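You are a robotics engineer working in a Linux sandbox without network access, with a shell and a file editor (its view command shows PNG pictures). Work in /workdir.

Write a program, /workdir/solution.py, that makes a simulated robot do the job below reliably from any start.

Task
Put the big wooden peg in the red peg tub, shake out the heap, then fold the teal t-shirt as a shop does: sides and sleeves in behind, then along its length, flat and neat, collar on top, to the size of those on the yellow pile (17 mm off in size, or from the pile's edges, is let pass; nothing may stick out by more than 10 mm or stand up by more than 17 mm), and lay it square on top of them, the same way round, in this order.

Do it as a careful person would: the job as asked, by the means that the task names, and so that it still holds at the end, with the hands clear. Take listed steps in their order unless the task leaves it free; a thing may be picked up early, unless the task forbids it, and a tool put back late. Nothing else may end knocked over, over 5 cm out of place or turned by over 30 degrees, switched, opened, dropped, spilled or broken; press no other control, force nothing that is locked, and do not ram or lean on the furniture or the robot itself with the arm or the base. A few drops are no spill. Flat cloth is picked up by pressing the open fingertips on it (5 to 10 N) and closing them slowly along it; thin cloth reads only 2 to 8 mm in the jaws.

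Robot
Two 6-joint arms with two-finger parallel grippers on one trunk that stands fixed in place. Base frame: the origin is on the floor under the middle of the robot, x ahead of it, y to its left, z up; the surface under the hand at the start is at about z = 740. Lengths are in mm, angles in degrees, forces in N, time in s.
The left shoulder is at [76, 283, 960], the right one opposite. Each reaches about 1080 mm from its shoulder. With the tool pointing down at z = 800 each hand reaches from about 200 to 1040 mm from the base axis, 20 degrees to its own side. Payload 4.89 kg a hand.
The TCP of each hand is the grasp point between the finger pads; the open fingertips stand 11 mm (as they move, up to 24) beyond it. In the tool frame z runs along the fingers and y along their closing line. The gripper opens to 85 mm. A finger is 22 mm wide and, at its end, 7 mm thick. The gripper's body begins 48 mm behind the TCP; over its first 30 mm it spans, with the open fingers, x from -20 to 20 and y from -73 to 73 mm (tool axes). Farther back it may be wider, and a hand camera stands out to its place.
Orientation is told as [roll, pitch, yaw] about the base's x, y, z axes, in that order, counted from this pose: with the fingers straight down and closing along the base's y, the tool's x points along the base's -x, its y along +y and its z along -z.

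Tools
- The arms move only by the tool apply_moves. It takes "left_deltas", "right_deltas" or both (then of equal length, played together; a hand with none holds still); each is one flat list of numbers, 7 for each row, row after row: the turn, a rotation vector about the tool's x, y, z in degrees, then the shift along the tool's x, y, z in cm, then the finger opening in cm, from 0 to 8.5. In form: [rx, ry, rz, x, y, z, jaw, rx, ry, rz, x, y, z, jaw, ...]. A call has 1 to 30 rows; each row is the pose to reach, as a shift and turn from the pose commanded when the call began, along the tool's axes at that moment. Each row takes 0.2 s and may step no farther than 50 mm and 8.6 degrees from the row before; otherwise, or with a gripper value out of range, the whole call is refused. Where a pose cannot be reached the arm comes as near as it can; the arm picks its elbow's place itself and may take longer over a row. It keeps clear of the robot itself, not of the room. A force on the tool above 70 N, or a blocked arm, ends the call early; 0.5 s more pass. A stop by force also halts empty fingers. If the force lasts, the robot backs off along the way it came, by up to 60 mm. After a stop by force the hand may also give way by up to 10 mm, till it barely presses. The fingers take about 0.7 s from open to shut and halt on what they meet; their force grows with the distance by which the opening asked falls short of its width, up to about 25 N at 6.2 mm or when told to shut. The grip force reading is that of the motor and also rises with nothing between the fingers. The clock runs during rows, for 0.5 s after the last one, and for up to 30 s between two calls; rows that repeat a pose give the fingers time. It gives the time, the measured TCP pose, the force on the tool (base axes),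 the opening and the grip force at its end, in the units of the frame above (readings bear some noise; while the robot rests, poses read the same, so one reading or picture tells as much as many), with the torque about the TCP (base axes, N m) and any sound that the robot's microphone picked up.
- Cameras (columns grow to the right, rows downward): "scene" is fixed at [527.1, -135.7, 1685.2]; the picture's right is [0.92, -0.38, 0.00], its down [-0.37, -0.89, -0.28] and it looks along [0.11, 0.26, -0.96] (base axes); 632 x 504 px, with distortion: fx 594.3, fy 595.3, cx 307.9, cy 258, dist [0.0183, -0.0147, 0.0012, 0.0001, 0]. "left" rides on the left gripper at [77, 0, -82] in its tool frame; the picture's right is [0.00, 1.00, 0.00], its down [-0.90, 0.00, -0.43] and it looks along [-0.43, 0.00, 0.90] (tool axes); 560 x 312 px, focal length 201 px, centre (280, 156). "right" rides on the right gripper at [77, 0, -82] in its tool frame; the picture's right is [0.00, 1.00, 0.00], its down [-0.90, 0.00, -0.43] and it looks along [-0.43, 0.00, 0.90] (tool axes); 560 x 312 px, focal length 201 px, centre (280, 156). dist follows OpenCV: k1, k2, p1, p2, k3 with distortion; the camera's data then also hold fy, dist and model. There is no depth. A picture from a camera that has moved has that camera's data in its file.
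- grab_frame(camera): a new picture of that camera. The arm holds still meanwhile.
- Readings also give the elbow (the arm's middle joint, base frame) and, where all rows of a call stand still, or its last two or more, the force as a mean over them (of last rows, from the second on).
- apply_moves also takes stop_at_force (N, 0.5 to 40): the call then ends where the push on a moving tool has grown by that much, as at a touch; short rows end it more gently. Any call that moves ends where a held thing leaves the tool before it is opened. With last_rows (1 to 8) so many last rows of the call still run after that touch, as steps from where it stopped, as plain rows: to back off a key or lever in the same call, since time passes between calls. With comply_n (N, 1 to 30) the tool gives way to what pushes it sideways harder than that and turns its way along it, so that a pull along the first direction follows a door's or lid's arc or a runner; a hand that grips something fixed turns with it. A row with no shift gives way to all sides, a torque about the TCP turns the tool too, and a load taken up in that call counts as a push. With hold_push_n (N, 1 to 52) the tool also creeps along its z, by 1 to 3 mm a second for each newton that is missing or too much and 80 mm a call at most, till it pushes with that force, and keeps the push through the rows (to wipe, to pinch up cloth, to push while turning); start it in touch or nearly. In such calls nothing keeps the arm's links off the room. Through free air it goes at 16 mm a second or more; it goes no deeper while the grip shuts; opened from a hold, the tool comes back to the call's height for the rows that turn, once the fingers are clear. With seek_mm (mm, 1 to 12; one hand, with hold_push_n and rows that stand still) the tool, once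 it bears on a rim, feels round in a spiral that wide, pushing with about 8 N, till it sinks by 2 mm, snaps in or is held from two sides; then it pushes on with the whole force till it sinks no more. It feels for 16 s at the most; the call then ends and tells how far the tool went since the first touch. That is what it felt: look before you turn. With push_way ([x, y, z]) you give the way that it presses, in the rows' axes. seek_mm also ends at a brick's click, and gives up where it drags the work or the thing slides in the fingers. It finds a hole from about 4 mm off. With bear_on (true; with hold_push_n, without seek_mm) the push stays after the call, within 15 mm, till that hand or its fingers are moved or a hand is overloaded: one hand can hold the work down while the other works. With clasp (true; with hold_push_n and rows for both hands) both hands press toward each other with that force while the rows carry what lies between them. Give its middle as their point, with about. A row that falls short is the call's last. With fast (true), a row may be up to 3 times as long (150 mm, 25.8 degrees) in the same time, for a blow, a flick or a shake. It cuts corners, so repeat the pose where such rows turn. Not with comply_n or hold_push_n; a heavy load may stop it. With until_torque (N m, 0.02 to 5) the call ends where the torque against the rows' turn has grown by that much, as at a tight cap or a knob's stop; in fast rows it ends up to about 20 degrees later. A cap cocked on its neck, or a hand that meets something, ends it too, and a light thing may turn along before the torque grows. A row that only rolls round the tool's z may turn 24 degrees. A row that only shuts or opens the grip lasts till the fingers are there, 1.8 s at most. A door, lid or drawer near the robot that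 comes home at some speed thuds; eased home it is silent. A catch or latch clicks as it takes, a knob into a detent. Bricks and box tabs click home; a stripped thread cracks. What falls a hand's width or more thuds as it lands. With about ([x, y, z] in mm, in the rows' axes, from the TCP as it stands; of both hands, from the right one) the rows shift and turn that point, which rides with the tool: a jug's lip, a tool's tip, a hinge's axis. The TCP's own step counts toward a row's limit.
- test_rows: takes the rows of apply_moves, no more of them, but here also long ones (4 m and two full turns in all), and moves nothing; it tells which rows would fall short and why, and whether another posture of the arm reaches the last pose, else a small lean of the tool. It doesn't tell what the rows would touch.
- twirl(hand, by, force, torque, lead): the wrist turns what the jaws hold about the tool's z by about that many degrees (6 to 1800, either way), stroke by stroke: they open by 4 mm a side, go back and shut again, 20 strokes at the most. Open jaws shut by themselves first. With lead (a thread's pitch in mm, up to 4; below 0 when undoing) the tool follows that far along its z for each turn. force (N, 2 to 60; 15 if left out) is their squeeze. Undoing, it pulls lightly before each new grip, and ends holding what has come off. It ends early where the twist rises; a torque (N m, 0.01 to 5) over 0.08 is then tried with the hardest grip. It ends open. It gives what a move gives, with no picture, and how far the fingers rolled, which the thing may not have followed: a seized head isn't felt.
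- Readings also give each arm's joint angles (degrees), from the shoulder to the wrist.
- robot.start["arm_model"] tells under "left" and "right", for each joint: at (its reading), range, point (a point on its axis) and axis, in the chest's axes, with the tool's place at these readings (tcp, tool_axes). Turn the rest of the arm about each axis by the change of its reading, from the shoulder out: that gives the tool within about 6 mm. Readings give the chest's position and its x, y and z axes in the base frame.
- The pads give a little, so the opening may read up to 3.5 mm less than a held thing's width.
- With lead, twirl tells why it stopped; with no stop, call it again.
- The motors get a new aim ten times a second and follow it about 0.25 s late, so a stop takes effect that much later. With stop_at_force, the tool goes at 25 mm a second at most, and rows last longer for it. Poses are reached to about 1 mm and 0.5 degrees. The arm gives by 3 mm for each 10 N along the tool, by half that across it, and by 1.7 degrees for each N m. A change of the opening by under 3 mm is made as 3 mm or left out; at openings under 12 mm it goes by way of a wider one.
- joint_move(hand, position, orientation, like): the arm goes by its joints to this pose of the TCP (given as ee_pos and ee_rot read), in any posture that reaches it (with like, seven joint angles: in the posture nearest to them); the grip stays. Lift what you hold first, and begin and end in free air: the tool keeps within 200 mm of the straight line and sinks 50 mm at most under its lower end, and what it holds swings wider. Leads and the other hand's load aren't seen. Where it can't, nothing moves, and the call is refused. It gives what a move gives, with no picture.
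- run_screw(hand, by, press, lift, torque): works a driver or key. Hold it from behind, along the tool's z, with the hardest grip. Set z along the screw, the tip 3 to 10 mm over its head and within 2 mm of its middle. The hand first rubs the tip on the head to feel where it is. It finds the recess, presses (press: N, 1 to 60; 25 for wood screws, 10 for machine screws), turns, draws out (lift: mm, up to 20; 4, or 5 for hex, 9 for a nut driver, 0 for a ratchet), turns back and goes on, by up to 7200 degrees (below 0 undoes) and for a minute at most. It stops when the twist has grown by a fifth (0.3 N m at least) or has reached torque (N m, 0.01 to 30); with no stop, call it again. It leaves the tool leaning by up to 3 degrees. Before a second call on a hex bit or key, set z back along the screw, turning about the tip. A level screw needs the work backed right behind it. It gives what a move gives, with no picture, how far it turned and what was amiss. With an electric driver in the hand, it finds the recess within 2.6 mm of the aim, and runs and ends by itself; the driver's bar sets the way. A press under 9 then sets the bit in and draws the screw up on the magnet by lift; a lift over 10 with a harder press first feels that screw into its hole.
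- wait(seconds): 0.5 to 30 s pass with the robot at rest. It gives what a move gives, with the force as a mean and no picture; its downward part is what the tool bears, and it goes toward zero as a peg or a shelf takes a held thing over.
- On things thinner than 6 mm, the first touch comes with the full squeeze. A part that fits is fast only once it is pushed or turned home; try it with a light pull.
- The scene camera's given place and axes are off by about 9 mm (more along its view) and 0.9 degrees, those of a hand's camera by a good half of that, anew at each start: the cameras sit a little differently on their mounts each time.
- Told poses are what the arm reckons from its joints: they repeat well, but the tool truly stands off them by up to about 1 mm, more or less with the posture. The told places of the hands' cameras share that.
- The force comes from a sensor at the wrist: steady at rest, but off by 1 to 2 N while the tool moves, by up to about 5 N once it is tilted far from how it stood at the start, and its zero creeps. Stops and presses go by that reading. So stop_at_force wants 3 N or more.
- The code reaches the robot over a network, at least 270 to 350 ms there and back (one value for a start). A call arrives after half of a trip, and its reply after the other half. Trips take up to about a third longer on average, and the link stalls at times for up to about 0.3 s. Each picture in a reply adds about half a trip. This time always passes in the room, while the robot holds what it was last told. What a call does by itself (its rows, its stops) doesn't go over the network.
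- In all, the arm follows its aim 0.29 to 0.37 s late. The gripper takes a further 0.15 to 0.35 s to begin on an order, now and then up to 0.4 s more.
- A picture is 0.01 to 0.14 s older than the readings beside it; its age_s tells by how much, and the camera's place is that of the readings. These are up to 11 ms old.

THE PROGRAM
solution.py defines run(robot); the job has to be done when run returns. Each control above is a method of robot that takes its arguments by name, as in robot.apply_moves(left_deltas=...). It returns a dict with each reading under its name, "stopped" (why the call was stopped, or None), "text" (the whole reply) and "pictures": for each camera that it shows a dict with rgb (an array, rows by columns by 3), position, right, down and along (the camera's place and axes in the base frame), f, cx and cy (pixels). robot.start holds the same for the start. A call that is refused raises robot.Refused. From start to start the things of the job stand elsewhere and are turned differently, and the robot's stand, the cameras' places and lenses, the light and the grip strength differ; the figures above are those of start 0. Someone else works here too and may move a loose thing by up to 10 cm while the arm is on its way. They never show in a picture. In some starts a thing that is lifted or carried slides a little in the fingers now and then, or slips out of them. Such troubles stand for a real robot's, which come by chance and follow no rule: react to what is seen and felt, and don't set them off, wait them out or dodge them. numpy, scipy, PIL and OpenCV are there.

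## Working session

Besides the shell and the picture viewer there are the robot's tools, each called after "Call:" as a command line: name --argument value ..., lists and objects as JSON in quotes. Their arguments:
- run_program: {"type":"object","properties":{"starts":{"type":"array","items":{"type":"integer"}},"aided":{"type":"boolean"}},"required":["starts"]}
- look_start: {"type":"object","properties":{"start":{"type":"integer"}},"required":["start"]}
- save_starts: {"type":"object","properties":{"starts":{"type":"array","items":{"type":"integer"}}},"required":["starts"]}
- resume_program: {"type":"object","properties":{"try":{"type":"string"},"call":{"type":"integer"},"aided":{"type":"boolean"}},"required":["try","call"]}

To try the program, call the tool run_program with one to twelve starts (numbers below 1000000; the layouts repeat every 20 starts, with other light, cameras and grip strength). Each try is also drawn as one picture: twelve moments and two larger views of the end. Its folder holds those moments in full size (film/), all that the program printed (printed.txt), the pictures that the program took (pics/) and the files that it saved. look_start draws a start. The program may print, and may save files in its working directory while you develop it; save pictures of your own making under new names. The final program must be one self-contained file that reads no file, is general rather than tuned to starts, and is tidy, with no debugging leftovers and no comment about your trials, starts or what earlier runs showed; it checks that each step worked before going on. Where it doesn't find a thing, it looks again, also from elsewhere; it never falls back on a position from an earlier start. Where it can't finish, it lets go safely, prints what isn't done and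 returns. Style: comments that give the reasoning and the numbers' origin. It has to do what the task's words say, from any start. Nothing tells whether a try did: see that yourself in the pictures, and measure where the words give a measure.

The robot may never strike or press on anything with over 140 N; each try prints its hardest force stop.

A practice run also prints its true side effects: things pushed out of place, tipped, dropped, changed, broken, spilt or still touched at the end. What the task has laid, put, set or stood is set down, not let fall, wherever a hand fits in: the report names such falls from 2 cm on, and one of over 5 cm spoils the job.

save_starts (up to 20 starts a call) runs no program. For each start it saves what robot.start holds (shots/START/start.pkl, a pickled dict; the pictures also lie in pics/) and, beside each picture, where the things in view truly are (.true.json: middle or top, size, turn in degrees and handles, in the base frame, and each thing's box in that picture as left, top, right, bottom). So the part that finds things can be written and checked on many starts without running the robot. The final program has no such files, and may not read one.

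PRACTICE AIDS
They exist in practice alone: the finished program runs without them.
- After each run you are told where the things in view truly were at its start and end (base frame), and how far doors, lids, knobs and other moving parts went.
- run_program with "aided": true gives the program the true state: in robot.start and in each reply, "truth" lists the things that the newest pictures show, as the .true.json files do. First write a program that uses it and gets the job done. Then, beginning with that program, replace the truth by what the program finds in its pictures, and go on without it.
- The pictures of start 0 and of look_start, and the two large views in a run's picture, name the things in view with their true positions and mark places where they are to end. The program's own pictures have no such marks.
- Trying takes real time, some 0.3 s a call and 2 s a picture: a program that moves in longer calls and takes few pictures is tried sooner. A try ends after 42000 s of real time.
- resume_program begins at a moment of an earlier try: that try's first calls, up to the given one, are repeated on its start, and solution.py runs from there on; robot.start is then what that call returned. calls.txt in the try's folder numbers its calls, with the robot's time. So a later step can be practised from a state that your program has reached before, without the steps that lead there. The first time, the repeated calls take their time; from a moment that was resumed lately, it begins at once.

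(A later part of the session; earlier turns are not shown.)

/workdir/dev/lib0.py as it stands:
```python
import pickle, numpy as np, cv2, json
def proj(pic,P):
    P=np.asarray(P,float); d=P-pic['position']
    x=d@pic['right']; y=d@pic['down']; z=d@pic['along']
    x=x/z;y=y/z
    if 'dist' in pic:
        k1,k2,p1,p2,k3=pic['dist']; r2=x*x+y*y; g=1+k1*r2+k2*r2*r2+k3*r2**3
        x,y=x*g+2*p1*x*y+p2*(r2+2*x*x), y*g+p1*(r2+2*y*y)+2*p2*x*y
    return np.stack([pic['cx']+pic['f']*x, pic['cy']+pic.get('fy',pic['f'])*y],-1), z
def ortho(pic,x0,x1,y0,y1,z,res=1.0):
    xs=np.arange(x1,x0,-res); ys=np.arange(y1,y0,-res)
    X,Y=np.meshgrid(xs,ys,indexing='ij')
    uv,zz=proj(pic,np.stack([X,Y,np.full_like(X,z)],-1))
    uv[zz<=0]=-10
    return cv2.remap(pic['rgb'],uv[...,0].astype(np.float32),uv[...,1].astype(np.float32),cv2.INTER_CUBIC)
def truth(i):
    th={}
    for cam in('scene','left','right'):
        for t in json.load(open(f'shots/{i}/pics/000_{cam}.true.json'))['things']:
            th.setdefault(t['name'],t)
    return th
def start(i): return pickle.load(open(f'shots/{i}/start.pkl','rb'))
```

```bash
cd /workdir; ls -R runs/002_start8; cat runs/002_start8/printed.txt | cut -c1-1500; cat runs/002_start8/calls.txt | cut -c1-200
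```

```text
runs/002_start8:
calls.txt
film
film.png
pics
printed.txt
solution.py

runs/002_start8/film:
00_0s.png
01_5s.png
02_5s.png
03_10s.png
04_16s.png
05_16s.png
06_22s.png
07_22s.png
08_28s.png
09_31s.png
10_31s.png
11_34s.png

runs/002_start8/pics:
000_left.json
000_left.png
000_right.json
000_right.png
000_scene.json
000_scene.png
002_left.json
002_left.png
008_left.json
008_left.png
013_left.json
013_left.png
015_right.json
015_right.png
021_scene.json
021_scene.png
022_left.json
022_left.png
[{'name': 'big wooden peg', 'centre': [463.0, 213.0, 748.0], 'size': [90.0, 18.0, 16.0], 'yaw': -98.0, 'tilt': 0, 'foot_top_z': [740.0, 756.0]}, {'name': 'tub', 'top': [538.0, 402.0, 744.0], 'size': [84.0, 134.0], 'yaw': -77.0}, {'name': 'teal t-shirt', 'centre': [591.0, 8.0, 772.0], 'corners': [[708.0, 55.0, 748.0], [635.0, 106.0, 742.0], [491.0, -63.0, 743.0], [539.0, -93.0, 743.0]], 'top_z': 851.0, 'own_corners': [[595.0, -71.0, 741.0], [587.0, 1.0, 741.0], [689.0, 57.0, 741.0], [514.0, -47.0, 741.0]], 'lies_open': 0.2, 'neck': [613.0, 92.0, 745.0]}, {'name': 'red peg tub', 'centre': [538.0, 402.0, 760.0], 'size': [90.0, 140.0, 40.0], 'yaw': -77.0, 'tilt': 0, 'foot_top_z': [740.0, 780.0]}, {'name': 'folded yellow t-shirt', 'centre': [634.0, -281.0, 781.0], 'size': [189.0, 229.0, 21.0], 'yaw': -113.0, 'tilt': 0, 'foot_top_z': [771.0, 791.0]}, {'name': 'folded yellow t-shirt', 'centre': [627.0, -284.0, 760.0], 'size': [189.0, 229.0, 21.0], 'yaw': -116.0, 'tilt': 0, 'foot_top_z': [750.0, 771.0]}, {'name': 'airing board', 'centre': [631.0, -285.0, 745.0], 'size': [230.0, 270.0, 10.0], 'yaw': -115.0, 'tilt': 0, 'foot_top_z': [740.0, 750.0]}]
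above t 3.1 wall 5 | left [462.4, 213.1, 867.6] [0.0, 0.1, 82.0] F[0.2, 0.2, -0.1] gap 50.4 g0.0 | right [499.7, -350.4, 1100.3] [0.2, 0.0, 0.0] F[-0.2, 0.4, 0.1] gap 85.0 g0.1 []
t: 3.1
left_ee_pos: [462.4, 213.1, 867.6]
left_ee_rot: [0.0, 0.1, 82.0]
left_wrist_force: [0.2, 0.2, -0.1]
left_wrist_torque: [-0.04, 0.05, 0.0]
left_finger_gap: 50.4
left_grip_force: 0.0
left_joint angles: [9.9, 6.8, 0.0, 127.3, 134.0, 89.9, 91.9]
left_elbow: [108.0, 404.2, 1381.9]
right_ee_pos: [499.7, -350.4, 1100.3]
right_ee_rot: [0.2, 0.0, 0.0]
right_wrist_force: [-0.2, 0.4, 0.1]
right_wrist_torque: [-0.06, -0.01, 0.01]
right_finger_gap: 85.0
right_grip_force: 0.1
right_joint angles: [-8.6, -8.9, 0.0, 104.4, 95.5, 89.8, -8.6]
right_elbow: [-4.0, -403.0, 1379.9]
left joints allow a turn about the tool's z of: [260.0, -80.0]
right joints allow a turn about the tool's z of: [180.0, -160.0]
chest position: [-0.1, 0.1, 959.9]
chest axes: [[1.0, -0.0001, 0.0], [0.0001, 1.0, 0.0001], [0.0, -0.0001, 1.0]]
['stopped', 'text', 't', 'left_ee_pos', 'left_ee_rot', 'left_wrist_force', 'left_wrist_torque', 'left_finger_gap', 'left_grip_force', 'left_joint angles', 'left_elbow', 'right_ee_pos', 'right_ee_rot', 'right_wrist_force', 'right_wrist_torque', 'right_finger_gap', 'right_grip_force', 'right_joint angles', 'right_elbow', "left joints allow a turn about the tool's z of", "right joints allow a turn about the tool's z of", 'chest position', 'chest axes', 'truth', 'pictures']
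low t 5.1 wall 8 | left [463.6, 213.0, 765.6] [0.1, 0.0, 82.0] F[-0.3, -0.8, -0.2] gap 50.4 g0.0 | right [499.9, -349.6, 1100.3] [0.1, -0.1, 0.0] F[0.2, 0.1, -0.3] gap 85.0 g0.1 []
shut t 6.8 wall 11 | left [463.5, 213.0, 765.7] [0.0, 0.0, 82.0] F[0.1, -0.3, 0.1] gap 17.8 g32.5 | right [500.0, -349.6, 1100.3] [0.1, 0.0, 0.0] F[0.3, 0.3, -0.3] gap 85.0 g0.0 []
over tub t 10.1 wall 18 | left [538.1, 402.2, 869.7] [0.0, 0.1, 12.9] F[0.0, -0.2, -0.4] gap 17.8 g33.0 | right [500.0, -349.6, 1100.3] [0.1, -0.1, 0.0] F[-0.1, -0.1, -0.2] gap 85.0 g0.2 []
in tub t 12.1 wall 23 | left [537.7, 402.0, 772.1] [-0.1, 0.2, 12.9] F[0.2, 0.0, 0.6] gap 17.8 g32.4 | right [500.0, -349.7, 1100.3] [0.1, -0.1, 0.0] F[0.2, 0.1, -0.2] gap 85.0 g0.1 []
open t 13.6 wall 25 | left [538.0, 402.0, 772.1] [-0.1, 0.2, 12.9] F[0.5, 0.2, 1.2] gap 36.0 g0.1 | right [500.0, -349.6, 1100.3] [0.1, 0.0, 0.0] F[0.2, -0.1, 0.0] gap 85.0 g0.0 []
up t 15.5 wall 28 | left [537.5, 401.4, 960.5] [-0.1, 0.1, 12.9] F[0.5, -0.1, -0.3] gap 36.0 g0.0 | right [500.0, -349.5, 1100.3] [0.1, 0.0, 0.0] F[0.3, 0.1, -0.3] gap 85.0 g0.1 []
over heap t 19.5 wall 35 | left [540.5, 507.8, 1050.0] [0.0, 0.0, 0.3] F[0.0, -0.3, -0.6] gap 85.0 g0.1 | right [590.9, 6.6, 949.9] [0.1, -0.1, 0.0] F[0.1, -0.2, -0.2] gap 85.0 g0.0 []
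at heap t 22.4 wall 52 | left [540.4, 507.9, 1050.0] [0.0, 0.0, 0.3] F[-0.4, 0.0, -1.3] gap 85.0 g0.1 | right [591.3, 7.8, 819.9] [0.1, -0.1, 0.0] F[0.1, -0.2, 0.1] gap 85.0 g0.0 []
shut t 28.3 wall 147 | left [540.4, 507.9, 1050.0] [0.0, 0.0, 0.3] F[-0.3, 0.0, -1.1] gap 85.0 g0.1 | right [591.3, 7.9, 819.7] [0.1, 0.0, 0.0] F[0.0, 0.0, 0.3] gap 6.3 g12.0 []
lifted t 31.2 wall 198 | left [540.5, 507.9, 1050.0] [0.0, 0.0, 0.3] F[0.1, 0.1, -0.8] gap 85.0 g0.0 | right [590.1, 9.1, 1250.6] [0.1, -0.1, 0.0] F[0.1, -0.1, -0.8] gap 6.3 g12.3 []
{'name': 'teal t-shirt', 'centre': [581.0, 9.0, 1127.0], 'corners': [[677.0, 42.0, 1142.0], [519.0, 53.0, 1018.0], [490.0, -27.0, 1039.0], [651.0, -41.0, 1103.0]], 'top_z': 1267.0, 'own_corners': [[634.0, -27.0, 1079.0], [605.0, 13.0, 1117.0], [573.0, 70.0, 985.0], [590.0, -33.0, 991.0]], 'lies_open': 0.13, 'neck': [548.0, 18.0, 1020.0]}
{'name': 'teal t-shirt', 'centre': [580.0, 8.0, 1127.0], 'corners': [[677.0, 43.0, 1142.0], [519.0, 49.0, 1017.0], [490.0, -30.0, 1040.0], [651.0, -41.0, 1103.0]], 'top_z': 1267.0, 'own_corners': [[634.0, -27.0, 1079.0], [605.0, 13.0, 1117.0], [568.0, 66.0, 984.0], [590.0, -36.0, 991.0]], 'lies_open': 0.13, 'neck': [548.0, 15.0, 1020.0]}
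wait t 33.9 wall 253 | left [540.4, 507.9, 1050.0] [0.0, 0.0, 0.3] F[0.1, 0.0, -1.2] gap 85.0 g0.0 | right [590.2, 9.2, 1250.3] [0.1, -0.1, 0.0] F[0.2, -0.1, -0.8] gap 6.3 g12.1 []
1 3.1 s apply_moves
2 3.4 s grab_frame
3 5.1 s apply_moves
4 6.8 s apply_moves
5 10.1 s apply_moves
6 10.4 s grab_frame
7 12.1 s apply_moves
8 13.6 s apply_moves
9 15.5 s apply_moves
10 15.8 s grab_frame
11 19.5 s apply_moves
12 19.8 s grab_frame
13 22.4 s apply_moves
14 28.3 s apply_moves
15 31.2 s apply_moves
16 31.5 s grab_frame
17 31.9 s grab_frame
18 33.9 s wait
```

View /workdir/runs/002_start8/film.png

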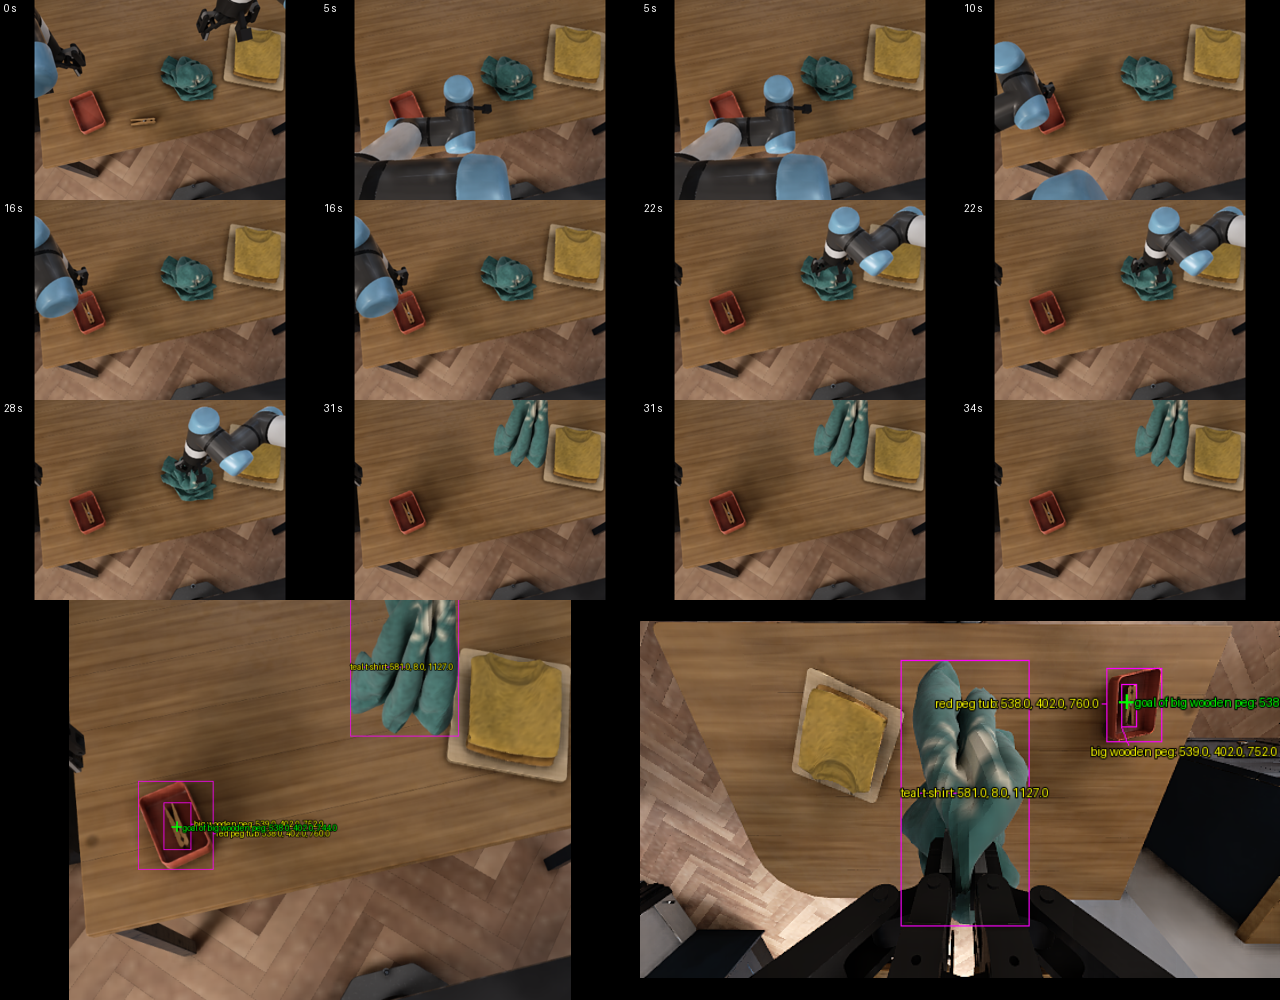

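Call:
run_program --starts '[8,6,11,2]' --aided true

```text
start 8: the program ran to its end; ended at 56 s after 28 calls; force stops 0; side effects: none; picture: runs/003_start8/film.png
truly, at the start (base frame, mm): big wooden peg middle [463.0, 213.0, 748.0], turned -98.0 degrees; tub top [538.0, 402.0, 744.0], turned -77.0 degrees; teal t-shirt middle [591.0, 8.0, 772.0], its own corners (two of the hem, then the upper outer ends) [[595.0, -71.0, 741.0], [587.0, 1.0, 741.0], [689.0, 57.0, 741.0], [514.0, -47.0, 741.0]], the middle of its top edge [613.0, 92.0, 745.0], 20% lying open; red peg tub middle [538.0, 402.0, 760.0], turned -77.0 degrees; folded yellow t-shirt middle [634.0, -281.0, 781.0], turned -113.0 degrees; folded yellow t-shirt middle [627.0, -284.0, 760.0], turned -116.0 degrees; airing board middle [631.0, -285.0, 745.0], turned -115.0 degrees
truly, at the end (base frame, mm): big wooden peg middle [538.0, 404.0, 752.0], turned -166.0 degrees; tub top [538.0, 402.0, 744.0], turned -77.0 degrees; teal t-shirt middle [823.0, 167.0, 749.0], its own corners (two of the hem, then the upper outer ends) [[672.0, 4.0, 748.0], [648.0, 297.0, 742.0], [868.0, 375.0, 742.0], [891.0, -48.0, 752.0]], the middle of its top edge [787.0, 163.0, 752.0], 58% lying open; red peg tub middle [538.0, 402.0, 760.0], turned -77.0 degrees; folded yellow t-shirt middle [634.0, -281.0, 781.0], turned -113.0 degrees; folded yellow t-shirt middle [627.0, -284.0, 760.0], turned -116.0 degrees
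7.9, 766.8] [-0.7, 0.1, 90.0] F[1.4, -1.6, 9.8] gap 40.9 g2.6 []
pinched t 29.8 wall 285 | left [665.7, 59.9, 766.4] [0.0, 0.0, -132.2] F[-0.6, -0.4, 7.5] gap 6.6 g5.4 | right [507.3, -47.2, 768.7] [-0.4, -0.2, 89.8] F[5.1, -0.5, 19.4] gap 6.6 g4.8 []
pinched {'own_corners': [[594.0, -71.0, 741.0], [588.0, 2.0, 741.0], [676.0, 69.0, 740.0], [505.0, -45.0, 740.0]], 'neck': [614.0, 93.0, 744.0], 'top_z': 846.0, 'lies_open': 0.2}
lifted t 34.2 wall 377 | left [588.8, 298.7, 1265.4] [-0.2, -0.4, -89.9] F[0.2, -1.0, -0.8] gap 5.9 g4.7 | right [596.6, -80.3, 1259.0] [1.0, 0.0, 90.3] F[0.0, 0.5, -0.7] gap 2.4 g31.9 []
lifted {'own_corners': [[607.0, 31.0, 933.0], [599.0, 246.0, 997.0], [590.0, 312.0, 1239.0], [583.0, -85.0, 1220.0]], 'neck': [556.0, 146.0, 1115.0], 'top_z': 1260.0, 'lies_open': 0.2}
w205 t 36.7 wall 416 | left [592.0, 313.6, 1269.6] [-0.1, 0.0, -89.9] F[0.5, -1.2, -0.1] gap 5.9 g3.7 | right [591.3, -97.0, 1270.2] [1.0, 0.2, 90.2] F[-0.1, 0.2, -0.3] gap 2.4 g31.8 []
w220 t 37.8 wall 435 | left [590.8, 327.4, 1270.6] [0.0, 0.0, -89.9] F[-0.2, -2.2, -1.4] gap 5.9 g4.6 | right [591.3, -111.5, 1270.0] [1.0, 0.2, 90.3] F[-0.3, 1.5, -0.2] gap 2.4 g31.0 []
w235 t 38.9 wall 457 | left [590.5, 343.0, 1269.9] [0.0, -0.2, -89.9] F[-0.5, -4.0, -0.6] gap 5.9 g4.5 | right [590.4, -126.8, 1270.4] [1.0, 0.1, 90.3] F[-0.1, 3.4, -0.1] gap 2.4 g32.2 []
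stretched {'own_corners': [[607.0, 10.0, 987.0], [595.0, 284.0, 1018.0], [592.0, 357.0, 1244.0], [587.0, -124.0, 1227.0]], 'neck': [576.0, 126.0, 1157.0], 'top_z': 1264.0, 'lies_open': 0.16}
laid t 45.4 wall 570 | left [880.5, 344.0, 790.5] [-0.2, -0.1, -89.9] F[0.3, -4.7, -1.0] gap 5.9 g3.9 | right [880.3, -128.5, 790.7] [1.0, 0.1, 90.3] F[-0.1, 3.9, 0.4] gap 2.4 g31.5 []
open t 47.7 wall 601 | left [880.7, 344.7, 790.0] [-0.1, -0.2, -89.9] F[0.3, 0.4, -0.5] gap 50.0 g0.0 | right [880.7, -129.8, 789.3] [1.0, 0.1, 90.4] F[0.0, -0.1, -0.3] gap 49.7 g0.1 []
away t 51.0 wall 625 | left [560.9, 307.4, 1148.9] [0.2, -0.3, 0.2] F[1.1, 0.3, -0.3] gap 84.7 g0.1 | right [561.1, -89.8, 1150.2] [-0.1, 0.1, -0.2] F[0.4, 0.1, -0.3] gap 85.0 g0.1 []
laid {'own_corners': [[672.0, 4.0, 748.0], [648.0, 297.0, 742.0], [868.0, 375.0, 742.0], [891.0, -48.0, 752.0]], 'neck': [787.0, 163.0, 752.0], 'top_z': 778.0, 'lies_open': 0.58}
wait t 56.2 wall 635 | left [560.7, 307.0, 1149.3] [0.1, -0.1, 0.1] F[0.4, -0.6, -0.3] gap 84.7 g0.1 | right [561.8, -90.2, 1150.5] [-0.1, 0.0, -0.2] F[0.0, 0.0, -0.3] gap 85.0 g0.1 []
clock 1798491766.5965834

start 6: the program ran to its end; ended at 52 s after 28 calls; force stops 0; side effects: none; picture: runs/003_start6/film.png
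truly, at the start (base frame, mm): big wooden peg middle [445.0, 244.0, 748.0], turned -87.0 degrees; tub top [519.0, 401.0, 744.0], turned -91.0 degrees; teal t-shirt middle [559.0, 2.0, 772.0], its own corners (two of the hem, then the upper outer ends) [[555.0, 81.0, 741.0], [563.0, 9.0, 741.0], [461.0, -48.0, 741.0], [636.0, 57.0, 741.0]], the middle of its top edge [537.0, -82.0, 745.0], 20% lying open; red peg tub middle [519.0, 401.0, 760.0], turned -91.0 degrees; folded yellow t-shirt middle [536.0, -334.0, 781.0], turned -68.0 degrees; folded yellow t-shirt middle [533.0, -342.0, 760.0], turned -71.0 degrees; airing board middle [536.0, -339.0, 745.0], turned -69.0 degrees
truly, at the end (base frame, mm): big wooden peg middle [519.0, 402.0, 752.0], turned -1.0 degrees; tub top [519.0, 401.0, 744.0], turned -91.0 degrees; teal t-shirt middle [786.0, 125.0, 748.0], its own corners (two of the hem, then the upper outer ends) [[579.0, 195.0, 744.0], [691.0, -77.0, 742.0], [872.0, -73.0, 742.0], [846.0, 357.0, 741.0]], the middle of its top edge [802.0, 114.0, 742.0], 63% lying open; red peg tub middle [519.0, 401.0, 760.0], turned -91.0 degrees; folded yellow t-shirt middle [536.0, -334.0, 781.0], turned -68.0 degrees
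7, 764.8] [-0.1, -0.2, 47.9] F[0.3, 0.1, 9.3] gap 40.5 g0.9 []
pinched t 24.7 wall 185 | left [645.3, 58.1, 769.6] [-0.2, 0.2, -90.1] F[-0.1, -1.2, 6.2] gap 2.3 g39.1 | right [485.0, -49.8, 766.6] [0.1, 0.1, 47.8] F[-0.2, -0.7, 8.3] gap 4.4 g39.9 []
pinched {'own_corners': [[556.0, 81.0, 741.0], [560.0, 8.0, 741.0], [476.0, -59.0, 740.0], [645.0, 52.0, 740.0]], 'neck': [534.0, -83.0, 745.0], 'top_z': 845.0, 'lies_open': 0.2}
lifted t 29.1 wall 285 | left [556.1, 292.4, 1267.7] [0.3, 0.0, -90.1] F[-0.5, -0.1, 0.3] gap 2.3 g39.8 | right [558.9, -87.9, 1266.6] [0.2, 0.1, 90.2] F[0.6, 0.9, -0.5] gap 3.9 g39.7 []
lifted {'own_corners': [[544.0, 176.0, 944.0], [562.0, -10.0, 1011.0], [559.0, -102.0, 1241.0], [556.0, 287.0, 1236.0]], 'neck': [595.0, 59.0, 1132.0], 'top_z': 1266.0, 'lies_open': 0.19}
w205 t 31.5 wall 332 | left [559.8, 307.4, 1269.0] [0.3, 0.0, -90.1] F[-1.1, -1.0, 0.5] gap 2.3 g39.1 | right [558.8, -103.0, 1270.8] [0.1, 0.0, 90.2] F[0.1, 1.0, -0.6] gap 3.9 g40.3 []
w220 t 32.6 wall 355 | left [559.0, 321.7, 1270.0] [0.3, -0.1, -90.1] F[-0.4, -1.5, 0.5] gap 2.3 g38.9 | right [559.7, -117.4, 1269.6] [0.1, 0.0, 90.2] F[0.5, 2.1, -0.4] gap 3.9 g39.4 []
w235 t 33.7 wall 376 | left [558.9, 336.5, 1270.0] [0.3, -0.3, -90.1] F[0.1, -5.2, 0.2] gap 2.3 g39.0 | right [558.2, -131.9, 1270.0] [0.1, -0.2, 90.2] F[0.7, 5.8, -0.6] gap 3.9 g39.6 []
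stretched {'own_corners': [[538.0, 190.0, 995.0], [548.0, -60.0, 1037.0], [558.0, -146.0, 1244.0], [559.0, 331.0, 1238.0]], 'neck': [579.0, 79.0, 1167.0], 'top_z': 1269.0, 'lies_open': 0.18}
laid t 40.1 wall 514 | left [848.0, 338.8, 790.8] [0.3, -0.3, -90.2] F[-0.3, -5.1, 0.7] gap 2.3 g39.2 | right [849.2, -135.2, 791.1] [0.2, -0.3, 90.3] F[0.1, 6.1, 0.3] gap 3.9 g39.6 []
open t 42.4 wall 555 | left [847.7, 339.3, 790.1] [0.2, -0.4, -90.1] F[-0.1, -0.2, 0.3] gap 49.7 g0.0 | right [849.1, -135.3, 790.5] [0.2, -0.3, 90.2] F[0.1, 0.1, -0.2] gap 49.9 g0.1 []
away t 46.6 wall 565 | left [530.7, 300.1, 1149.4] [0.2, -0.1, 0.2] F[-0.7, 0.8, 0.2] gap 85.1 g0.1 | right [529.3, -96.5, 1148.8] [-0.5, -0.1, 0.2] F[0.2, 0.3, 0.0] gap 84.9 g0.0 []
laid {'own_corners': [[579.0, 195.0, 744.0], [691.0, -77.0, 742.0], [872.0, -73.0, 742.0], [846.0, 357.0, 741.0]], 'neck': [802.0, 114.0, 742.0], 'top_z': 771.0, 'lies_open': 0.63}
wait t 51.7 wall 577 | left [530.7, 300.2, 1149.4] [0.2, -0.1, 0.2] F[-0.4, 0.2, -0.1] gap 85.1 g0.1 | right [529.4, -96.5, 1148.8] [-0.5, -0.1, 0.2] F[0.3, 0.7, -0.3] gap 84.9 g0.0 []
clock 1798491711.1112585

start 11: the program ran to its end; ended at 31 s after 14 calls; force stops 0; side effects: ts tee is still touched; picture: runs/003_start11/film.png
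truly, at the start (base frame, mm): big wooden peg middle [390.0, 191.0, 748.0], turned 130.0 degrees; tub top [500.0, 391.0, 744.0], turned -84.0 degrees; teal t-shirt middle [541.0, 8.0, 772.0], its own corners (two of the hem, then the upper outer ends) [[545.0, -71.0, 741.0], [537.0, 1.0, 741.0], [639.0, 57.0, 741.0], [464.0, -47.0, 741.0]], the middle of its top edge [563.0, 92.0, 745.0], 20% lying open; red peg tub middle [500.0, 391.0, 760.0], turned -84.0 degrees; folded yellow t-shirt middle [581.0, -279.0, 781.0], turned -87.0 degrees; folded yellow t-shirt middle [576.0, -285.0, 760.0], turned -90.0 degrees; airing board middle [580.0, -284.0, 745.0], turned -88.0 degrees
truly, at the end (base frame, mm): big wooden peg middle [500.0, 392.0, 752.0], turned -174.0 degrees; tub top [500.0, 391.0, 744.0], turned -84.0 degrees; teal t-shirt middle [531.0, 107.0, 1140.0], its own corners (two of the hem, then the upper outer ends) [[510.0, 48.0, 932.0], [540.0, 166.0, 1080.0], [556.0, 75.0, 1352.0], [531.0, 129.0, 944.0]], the middle of its top edge [461.0, 92.0, 1170.0], 10% lying open; folded yellow t-shirt middle [581.0, -279.0, 781.0], turned -87.0 degrees; folded yellow t-shirt middle [576.0, -285.0, 760.0], turned -90.0 degrees; airing board middle [580.0, -284.0, 745.0], turned -88.0 degrees
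clock 1798491133.8679688
above t 16.1 wall 37 | left [614.5, 60.4, 787.0] [0.2, 0.1, 47.9] F[-0.7, -0.4, 0.5] gap 40.1 g0.0 | right [440.7, -392.1, 1100.1] [0.1, 0.0, 0.0] F[-0.1, -0.6, 0.3] gap 85.2 g0.1 []
  stopped: stopped in row 1 (left hand): the force on the tool changed by as much as was asked; the commanded pose now lies on the row's line, as far along as the tool got
pressed t 18.3 wall 72 | left [615.0, 59.7, 765.4] [0.2, 0.1, 47.9] F[-0.7, 1.0, 2.7] gap 40.1 g0.4 | right [440.7, -392.2, 1100.1] [0.1, 0.0, 0.0] F[-0.4, -0.7, 0.3] gap 85.2 g0.1 []
pinched t 21.5 wall 136 | left [615.7, 59.5, 766.8] [-0.3, -0.1, 47.8] F[-1.0, 0.0, 6.0] gap 4.8 g27.6 | right [440.7, -392.2, 1100.1] [0.1, 0.0, 0.0] F[-0.4, -0.8, 0.3] gap 85.2 g0.0 []
lifted t 25.5 wall 217 | left [544.0, 86.6, 1378.8] [-0.1, -0.1, 47.8] F[0.7, -0.1, -1.2] gap 4.8 g27.7 | right [541.6, -321.7, 1120.5] [-0.1, -65.0, 90.0] F[-0.3, -1.0, 0.1] gap 85.2 g0.0 []
lifted {'own_corners': [[582.0, 59.0, 932.0], [459.0, 76.0, 1081.0], [555.0, 96.0, 1352.0], [500.0, 69.0, 946.0]], 'neck': [543.0, 5.0, 1171.0], 'top_z': 1376.0, 'lies_open': 0.1}
turned t 30.2 wall 297 | left [544.3, 86.2, 1378.1] [0.2, 0.3, -41.7] F[0.3, -0.4, -2.1] gap 4.8 g27.2 | right [541.2, -322.0, 1120.2] [-0.1, -65.0, 89.9] F[0.3, -1.0, -0.1] gap 85.2 g0.1 []
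turned {'own_corners': [[501.0, 54.0, 932.0], [551.0, 165.0, 1080.0], [556.0, 75.0, 1352.0], [536.0, 130.0, 944.0]], 'neck': [460.0, 98.0, 1170.0], 'top_z': 1375.0, 'lies_open': 0.1}
clock 1798491437.8214862

start 2: the program ran to its end; ended at 29 s after 14 calls; force stops 0; side effects: ts tee is still touched; picture: runs/003_start2/film.png
truly, at the start (base frame, mm): big wooden peg middle [476.0, 229.0, 748.0], turned -119.0 degrees; tub top [551.0, 404.0, 744.0], turned -89.0 degrees; teal t-shirt middle [609.0, 2.0, 772.0], its own corners (two of the hem, then the upper outer ends) [[605.0, 81.0, 741.0], [613.0, 9.0, 741.0], [511.0, -48.0, 741.0], [686.0, 57.0, 741.0]], the middle of its top edge [587.0, -82.0, 745.0], 20% lying open; red peg tub middle [551.0, 404.0, 760.0], turned -89.0 degrees; folded yellow t-shirt middle [555.0, -330.0, 781.0], turned -77.0 degrees; folded yellow t-shirt middle [551.0, -337.0, 760.0], turned -79.0 degrees; airing board middle [555.0, -335.0, 745.0], turned -78.0 degrees
truly, at the end (base frame, mm): big wooden peg middle [550.0, 404.0, 752.0], turned -179.0 degrees; tub top [551.0, 404.0, 744.0], turned -89.0 degrees; teal t-shirt middle [611.0, -109.0, 1119.0], its own corners (two of the hem, then the upper outer ends) [[624.0, -173.0, 911.0], [605.0, -106.0, 933.0], [640.0, -39.0, 1123.0], [611.0, -71.0, 1043.0]], the middle of its top edge [594.0, -75.0, 1300.0], 11% lying open; red peg tub middle [551.0, 404.0, 760.0], turned -89.0 degrees
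clock 1798491129.541006
above t 15.6 wall 40 | left [508.3, 401.1, 1100.1] [0.0, -0.2, 0.0] F[-0.1, 0.2, -0.3] gap 85.1 g0.1 | right [593.6, -82.3, 787.6] [-0.2, 0.2, -0.1] F[-0.2, -0.5, 0.7] gap 30.1 g0.1 []
  stopped: stopped in row 1 (right hand): the force on the tool changed by as much as was asked; the commanded pose now lies on the row's line, as far along as the tool got
pressed t 17.6 wall 77 | left [508.3, 401.1, 1100.1] [0.0, -0.2, 0.0] F[-0.1, 0.0, -0.4] gap 85.1 g0.1 | right [594.8, -81.8, 770.5] [0.0, 0.1, -0.1] F[-0.5, -0.6, 3.2] gap 30.1 g0.1 []
pinched t 20.0 wall 132 | left [508.3, 401.1, 1100.1] [0.0, -0.2, 0.0] F[-0.2, 0.1, -0.5] gap 85.1 g0.0 | right [594.7, -81.8, 769.4] [-0.1, -0.1, 0.0] F[0.2, 1.7, 6.2] gap 3.8 g23.0 []
lifted t 23.8 wall 214 | left [609.7, 331.2, 1120.1] [-0.3, -65.1, -89.7] F[-3.0, -1.0, 3.8] gap 85.1 g0.1 | right [608.9, -78.8, 1336.8] [-0.3, 0.1, 0.0] F[0.0, -0.4, -0.5] gap 3.5 g22.6 []
lifted {'own_corners': [[704.0, -64.0, 915.0], [646.0, -85.0, 937.0], [575.0, -54.0, 1121.0], [612.0, -78.0, 1046.0]], 'neck': [607.0, -95.0, 1301.0], 'top_z': 1324.0, 'lies_open': 0.11}
turned t 28.8 wall 301 | left [609.5, 331.7, 1119.9] [-0.6, -65.1, -89.5] F[-3.2, -0.9, 3.6] gap 85.1 g0.0 | right [610.0, -78.8, 1337.4] [0.1, 0.4, -89.6] F[-0.3, -0.2, -0.2] gap 3.2 g22.7 []
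turned {'own_corners': [[630.0, -176.0, 911.0], [608.0, -106.0, 933.0], [641.0, -39.0, 1123.0], [612.0, -71.0, 1043.0]], 'neck': [594.0, -75.0, 1300.0], 'top_z': 1324.0, 'lies_open': 0.12}
clock 1798491436.5296
```

```bash
cd /workdir; ls runs; for d in runs/00[3-6]*; do echo == $d; cat $d/printed.txt | cut -c1-330; done
```

```text
002_start8
003_start11
003_start2
003_start6
003_start8
== runs/003_start11
clock 1798491133.8679688
above t 16.1 wall 37 | left [614.5, 60.4, 787.0] [0.2, 0.1, 47.9] F[-0.7, -0.4, 0.5] gap 40.1 g0.0 | right [440.7, -392.1, 1100.1] [0.1, 0.0, 0.0] F[-0.1, -0.6, 0.3] gap 85.2 g0.1 []
  stopped: stopped in row 1 (left hand): the force on the tool changed by as much as was asked; the commanded pose now lies on the row's line, as far along as the tool got
pressed t 18.3 wall 72 | left [615.0, 59.7, 765.4] [0.2, 0.1, 47.9] F[-0.7, 1.0, 2.7] gap 40.1 g0.4 | right [440.7, -392.2, 1100.1] [0.1, 0.0, 0.0] F[-0.4, -0.7, 0.3] gap 85.2 g0.1 []
pinched t 21.5 wall 136 | left [615.7, 59.5, 766.8] [-0.3, -0.1, 47.8] F[-1.0, 0.0, 6.0] gap 4.8 g27.6 | right [440.7, -392.2, 1100.1] [0.1, 0.0, 0.0] F[-0.4, -0.8, 0.3] gap 85.2 g0.0 []
lifted t 25.5 wall 217 | left [544.0, 86.6, 1378.8] [-0.1, -0.1, 47.8] F[0.7, -0.1, -1.2] gap 4.8 g27.7 | right [541.6, -321.7, 1120.5] [-0.1, -65.0, 90.0] F[-0.3, -1.0, 0.1] gap 85.2 g0.0 []
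lifted {'own_corners': [[582.0, 59.0, 932.0], [459.0, 76.0, 1081.0], [555.0, 96.0, 1352.0], [500.0, 69.0, 946.0]], 'neck': [543.0, 5.0, 1171.0], 'top_z': 1376.0, 'lies_open': 0.1}
turned t 30.2 wall 297 | left [544.3, 86.2, 1378.1] [0.2, 0.3, -41.7] F[0.3, -0.4, -2.1] gap 4.8 g27.2 | right [541.2, -322.0, 1120.2] [-0.1, -65.0, 89.9] F[0.3, -1.0, -0.1] gap 85.2 g0.1 []
turned {'own_corners': [[501.0, 54.0, 932.0], [551.0, 165.0, 1080.0], [556.0, 75.0, 1352.0], [536.0, 130.0, 944.0]], 'neck': [460.0, 98.0, 1170.0], 'top_z': 1375.0, 'lies_open': 0.1}
clock 1798491437.8214862
== runs/003_start2
clock 1798491129.541006
above t 15.6 wall 40 | left [508.3, 401.1, 1100.1] [0.0, -0.2, 0.0] F[-0.1, 0.2, -0.3] gap 85.1 g0.1 | right [593.6, -82.3, 787.6] [-0.2, 0.2, -0.1] F[-0.2, -0.5, 0.7] gap 30.1 g0.1 []
  stopped: stopped in row 1 (right hand): the force on the tool changed by as much as was asked; the commanded pose now lies on the row's line, as far along as the tool got
pressed t 17.6 wall 77 | left [508.3, 401.1, 1100.1] [0.0, -0.2, 0.0] F[-0.1, 0.0, -0.4] gap 85.1 g0.1 | right [594.8, -81.8, 770.5] [0.0, 0.1, -0.1] F[-0.5, -0.6, 3.2] gap 30.1 g0.1 []
pinched t 20.0 wall 132 | left [508.3, 401.1, 1100.1] [0.0, -0.2, 0.0] F[-0.2, 0.1, -0.5] gap 85.1 g0.0 | right [594.7, -81.8, 769.4] [-0.1, -0.1, 0.0] F[0.2, 1.7, 6.2] gap 3.8 g23.0 []
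lifted t 23.8 wall 214 | left [609.7, 331.2, 1120.1] [-0.3, -65.1, -89.7] F[-3.0, -1.0, 3.8] gap 85.1 g0.1 | right [608.9, -78.8, 1336.8] [-0.3, 0.1, 0.0] F[0.0, -0.4, -0.5] gap 3.5 g22.6 []
lifted {'own_corners': [[704.0, -64.0, 915.0], [646.0, -85.0, 937.0], [575.0, -54.0, 1121.0], [612.0, -78.0, 1046.0]], 'neck': [607.0, -95.0, 1301.0], 'top_z': 1324.0, 'lies_open': 0.11}
turned t 28.8 wall 301 | left [609.5, 331.7, 1119.9] [-0.6, -65.1, -89.5] F[-3.2, -0.9, 3.6] gap 85.1 g0.0 | right [610.0, -78.8, 1337.4] [0.1, 0.4, -89.6] F[-0.3, -0.2, -0.2] gap 3.2 g22.7 []
turned {'own_corners': [[630.0, -176.0, 911.0], [608.0, -106.0, 933.0], [641.0, -39.0, 1123.0], [612.0, -71.0, 1043.0]], 'neck': [594.0, -75.0, 1300.0], 'top_z': 1324.0, 'lies_open': 0.12}
clock 1798491436.5296
== runs/003_start6
clock 1798491134.02612
near t 16.8 wall 39 | left [645.6, 177.3, 979.5] [-0.1, 0.2, -89.9] F[-0.4, -0.6, 0.7] gap 39.6 g0.1 | right [484.6, -170.1, 979.5] [-0.1, -0.1, 48.0] F[0.3, -0.2, 0.0] gap 40.5 g0.0 []
above t 19.1 wall 50 | left [645.2, 57.8, 775.5] [0.0, -0.1, -89.8] F[-0.2, 0.2, 0.9] gap 39.6 g0.0 | right [485.1, -49.7, 775.3] [-0.1, -0.2, 48.0] F[0.0, 0.3, 0.0] gap 40.5 g0.1 []
pressed t 21.2 wall 94 | left [645.6, 58.2, 768.6] [-0.1, 0.3, -90.2] F[-0.8, -0.9, 3.9] gap 40.0 g0.2 | right [485.4, -49.7, 764.8] [-0.1, -0.2, 47.9] F[0.3, 0.1, 9.3] gap 40.5 g0.9 []
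pinched t 24.7 wall 185 | left [645.3, 58.1, 769.6] [-0.2, 0.2, -90.1] F[-0.1, -1.2, 6.2] gap 2.3 g39.1 | right [485.0, -49.8, 766.6] [0.1, 0.1, 47.8] F[-0.2, -0.7, 8.3] gap 4.4 g39.9 []
pinched {'own_corners': [[556.0, 81.0, 741.0], [560.0, 8.0, 741.0], [476.0, -59.0, 740.0], [645.0, 52.0, 740.0]], 'neck': [534.0, -83.0, 745.0], 'top_z': 845.0, 'lies_open': 0.2}
lifted t 29.1 wall 285 | left [556.1, 292.4, 1267.7] [0.3, 0.0, -90.1] F[-0.5, -0.1, 0.3] gap 2.3 g39.8 | right [558.9, -87.9, 1266.6] [0.2, 0.1, 90.2] F[0.6, 0.9, -0.5] gap 3.9 g39.7 []
lifted {'own_corners': [[544.0, 176.0, 944.0], [562.0, -10.0, 1011.0], [559.0, -102.0, 1241.0], [556.0, 287.0, 1236.0]], 'neck': [595.0, 59.0, 1132.0], 'top_z': 1266.0, 'lies_open': 0.19}
w205 t 31.5 wall 332 | left [559.8, 307.4, 1269.0] [0.3, 0.0, -90.1] F[-1.1, -1.0, 0.5] gap 2.3 g39.1 | right [558.8, -103.0, 1270.8] [0.1, 0.0, 90.2] F[0.1, 1.0, -0.6] gap 3.9 g40.3 []
w220 t 32.6 wall 355 | left [559.0, 321.7, 1270.0] [0.3, -0.1, -90.1] F[-0.4, -1.5, 0.5] gap 2.3 g38.9 | right [559.7, -117.4, 1269.6] [0.1, 0.0, 90.2] F[0.5, 2.1, -0.4] gap 3.9 g39.4 []
w235 t 33.7 wall 376 | left [558.9, 336.5, 1270.0] [0.3, -0.3, -90.1] F[0.1, -5.2, 0.2] gap 2.3 g39.0 | right [558.2, -131.9, 1270.0] [0.1, -0.2, 90.2] F[0.7, 5.8, -0.6] gap 3.9 g39.6 []
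stretched {'own_corners': [[538.0, 190.0, 995.0], [548.0, -60.0, 1037.0], [558.0, -146.0, 1244.0], [559.0, 331.0, 1238.0]], 'neck': [579.0, 79.0, 1167.0], 'top_z': 1269.0, 'lies_open': 0.18}
laid t 40.1 wall 514 | left [848.0, 338.8, 790.8] [0.3, -0.3, -90.2] F[-0.3, -5.1, 0.7] gap 2.3 g39.2 | right [849.2, -135.2, 791.1] [0.2, -0.3, 90.3] F[0.1, 6.1, 0.3] gap 3.9 g39.6 []
open t 42.4 wall 555 | left [847.7, 339.3, 790.1] [0.2, -0.4, -90.1] F[-0.1, -0.2, 0.3] gap 49.7 g0.0 | right [849.1, -135.3, 790.5] [0.2, -0.3, 90.2] F[0.1, 0.1, -0.2] gap 49.9 g0.1 []
away t 46.6 wall 565 | left [530.7, 300.1, 1149.4] [0.2, -0.1, 0.2] F[-0.7, 0.8, 0.2] gap 85.1 g0.1 | right [529.3, -96.5, 1148.8] [-0.5, -0.1, 0.2] F[0.2, 0.3, 0.0] gap 84.9 g0.0 []
laid {'own_corners': [[579.0, 195.0, 744.0], [691.0, -77.0, 742.0], [872.0, -73.0, 742.0], [846.0, 357.0, 741.0]], 'neck': [802.0, 114.0, 742.0], 'top_z': 771.0, 'lies_open': 0.63}
wait t 51.7 wall 577 | left [530.7, 300.2, 1149.4] [0.2, -0.1, 0.2] F[-0.4, 0.2, -0.1] gap 85.1 g0.1 | right [529.4, -96.5, 1148.8] [-0.5, -0.1, 0.2] F[0.3, 0.7, -0.3] gap 84.9 g0.0 []
clock 1798491711.1112585
== runs/003_start8
clock 1798491131.9206536
near t 17.6 wall 37 | left [664.1, 179.4, 980.3] [-0.2, 0.0, -132.4] F[-0.3, -0.3, -0.1] gap 39.9 g0.0 | right [505.2, -168.3, 979.5] [-0.1, 0.0, 90.2] F[0.1, -0.2, 0.0] gap 39.9 g0.0 []
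above t 19.9 wall 49 | left [665.3, 59.7, 775.2] [-0.1, 0.0, -132.2] F[-1.0, -0.2, -0.8] gap 39.9 g0.0 | right [505.8, -48.4, 774.8] [-0.1, 0.1, 90.0] F[0.2, -0.1, 0.3] gap 39.9 g0.1 []
pressed t 21.4 wall 82 | left [665.6, 59.5, 764.7] [0.0, 0.0, -132.2] F[-1.0, 0.4, 3.2] gap 39.9 g0.0 | right [505.5, -47.9, 766.8] [-0.7, 0.1, 90.0] F[1.4, -1.6, 9.8] gap 40.9 g2.6 []
pinched t 29.8 wall 285 | left [665.7, 59.9, 766.4] [0.0, 0.0, -132.2] F[-0.6, -0.4, 7.5] gap 6.6 g5.4 | right [507.3, -47.2, 768.7] [-0.4, -0.2, 89.8] F[5.1, -0.5, 19.4] gap 6.6 g4.8 []
pinched {'own_corners': [[594.0, -71.0, 741.0], [588.0, 2.0, 741.0], [676.0, 69.0, 740.0], [505.0, -45.0, 740.0]], 'neck': [614.0, 93.0, 744.0], 'top_z': 846.0, 'lies_open': 0.2}
lifted t 34.2 wall 377 | left [588.8, 298.7, 1265.4] [-0.2, -0.4, -89.9] F[0.2, -1.0, -0.8] gap 5.9 g4.7 | right [596.6, -80.3, 1259.0] [1.0, 0.0, 90.3] F[0.0, 0.5, -0.7] gap 2.4 g31.9 []
lifted {'own_corners': [[607.0, 31.0, 933.0], [599.0, 246.0, 997.0], [590.0, 312.0, 1239.0], [583.0, -85.0, 1220.0]], 'neck': [556.0, 146.0, 1115.0], 'top_z': 1260.0, 'lies_open': 0.2}
w205 t 36.7 wall 416 | left [592.0, 313.6, 1269.6] [-0.1, 0.0, -89.9] F[0.5, -1.2, -0.1] gap 5.9 g3.7 | right [591.3, -97.0, 1270.2] [1.0, 0.2, 90.2] F[-0.1, 0.2, -0.3] gap 2.4 g31.8 []
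w220 t 37.8 wall 435 | left [590.8, 327.4, 1270.6] [0.0, 0.0, -89.9] F[-0.2, -2.2, -1.4] gap 5.9 g4.6 | right [591.3, -111.5, 1270.0] [1.0, 0.2, 90.3] F[-0.3, 1.5, -0.2] gap 2.4 g31.0 []
w235 t 38.9 wall 457 | left [590.5, 343.0, 1269.9] [0.0, -0.2, -89.9] F[-0.5, -4.0, -0.6] gap 5.9 g4.5 | right [590.4, -126.8, 1270.4] [1.0, 0.1, 90.3] F[-0.1, 3.4, -0.1] gap 2.4 g32.2 []
stretched {'own_corners': [[607.0, 10.0, 987.0], [595.0, 284.0, 1018.0], [592.0, 357.0, 1244.0], [587.0, -124.0, 1227.0]], 'neck': [576.0, 126.0, 1157.0], 'top_z': 1264.0, 'lies_open': 0.16}
laid t 45.4 wall 570 | left [880.5, 344.0, 790.5] [-0.2, -0.1, -89.9] F[0.3, -4.7, -1.0] gap 5.9 g3.9 | right [880.3, -128.5, 790.7] [1.0, 0.1, 90.3] F[-0.1, 3.9, 0.4] gap 2.4 g31.5 []
open t 47.7 wall 601 | left [880.7, 344.7, 790.0] [-0.1, -0.2, -89.9] F[0.3, 0.4, -0.5] gap 50.0 g0.0 | right [880.7, -129.8, 789.3] [1.0, 0.1, 90.4] F[0.0, -0.1, -0.3] gap 49.7 g0.1 []
away t 51.0 wall 625 | left [560.9, 307.4, 1148.9] [0.2, -0.3, 0.2] F[1.1, 0.3, -0.3] gap 84.7 g0.1 | right [561.1, -89.8, 1150.2] [-0.1, 0.1, -0.2] F[0.4, 0.1, -0.3] gap 85.0 g0.1 []
laid {'own_corners': [[672.0, 4.0, 748.0], [648.0, 297.0, 742.0], [868.0, 375.0, 742.0], [891.0, -48.0, 752.0]], 'neck': [787.0, 163.0, 752.0], 'top_z': 778.0, 'lies_open': 0.58}
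wait t 56.2 wall 635 | left [560.7, 307.0, 1149.3] [0.1, -0.1, 0.1] F[0.4, -0.6, -0.3] gap 84.7 g0.1 | right [561.8, -90.2, 1150.5] [-0.1, 0.0, -0.2] F[0.0, 0.0, -0.3] gap 85.0 g0.1 []
clock 1798491766.5965834
```

```bash
cd /workdir; ls runs/003_start8/pics runs/003_start11/pics | grep png | tr '\n' ' '; cat >> dev/lib0.py <<'E'
import glob, os
def load(path):
    p=json.load(open(path[:-4]+'.json'))
    p={k:(np.array(v) if isinstance(v,list) else v) for k,v in p.items()}
    p['rgb']=cv2.imread(path)[:,:,::-1].copy(); return p
def sheet(paths,out,cols=3,w=632):
    ims=[]
    for p in paths:
        im=cv2.imread(p) if isinstance(p,str) else p
        im=cv2.resize(im,(w,int(im.shape[0]*w/im.shape[1])),interpolation=cv2.INTER_AREA if im.shape[1]>w else cv2.INTER_CUBIC)
        if isinstance(p,str): cv2.putText(im,p.split('/')[1][-9:]+' '+os.path.basename(p)[:-4],(4,16),0,0.5,(0,255,255),1)
        ims.append(im)
    rows=[]
    for i in range(0,len(ims),cols):
        r=ims[i:i+cols]; H=max(x.shape[0] for x in r)
        r=[np.pad(x,((0,H-x.shape[0]),(0,0),(0,0))) for x in r]+[np.zeros((H,w,3),np.uint8)]*(cols-len(r))
        rows.append(np.hstack(r))
    cv2.imwrite(out,np.vstack(rows))
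E
cat > dev/sheet.py <<'E'
import sys; sys.path.insert(0,'dev')
from lib0 import *
sheet(sys.argv[4:],sys.argv[1],int(sys.argv[2]),int(sys.argv[3]))
E
python3 dev/sheet.py v/a.png 3 600 $(ls runs/003_start8/pics/*.png | tail -6) $(ls runs/003_start6/pics/*.png | tail -3) $(ls runs/003_start11/pics/*right.png | tail -2) $(ls runs/003_start2/pics/*left.png | tail -1)
```

```text
000_left.png 000_right.png 000_scene.png 014_scene.png 015_left.png 016_right.png 018_right.png 000_left.png 000_right.png 000_scene.png 014_left.png 015_right.png 017_scene.png 018_left.png 019_right.png 023_scene.png 024_left.png 025_right.png 031_scene.png 032_left.png 033_right.png 
```

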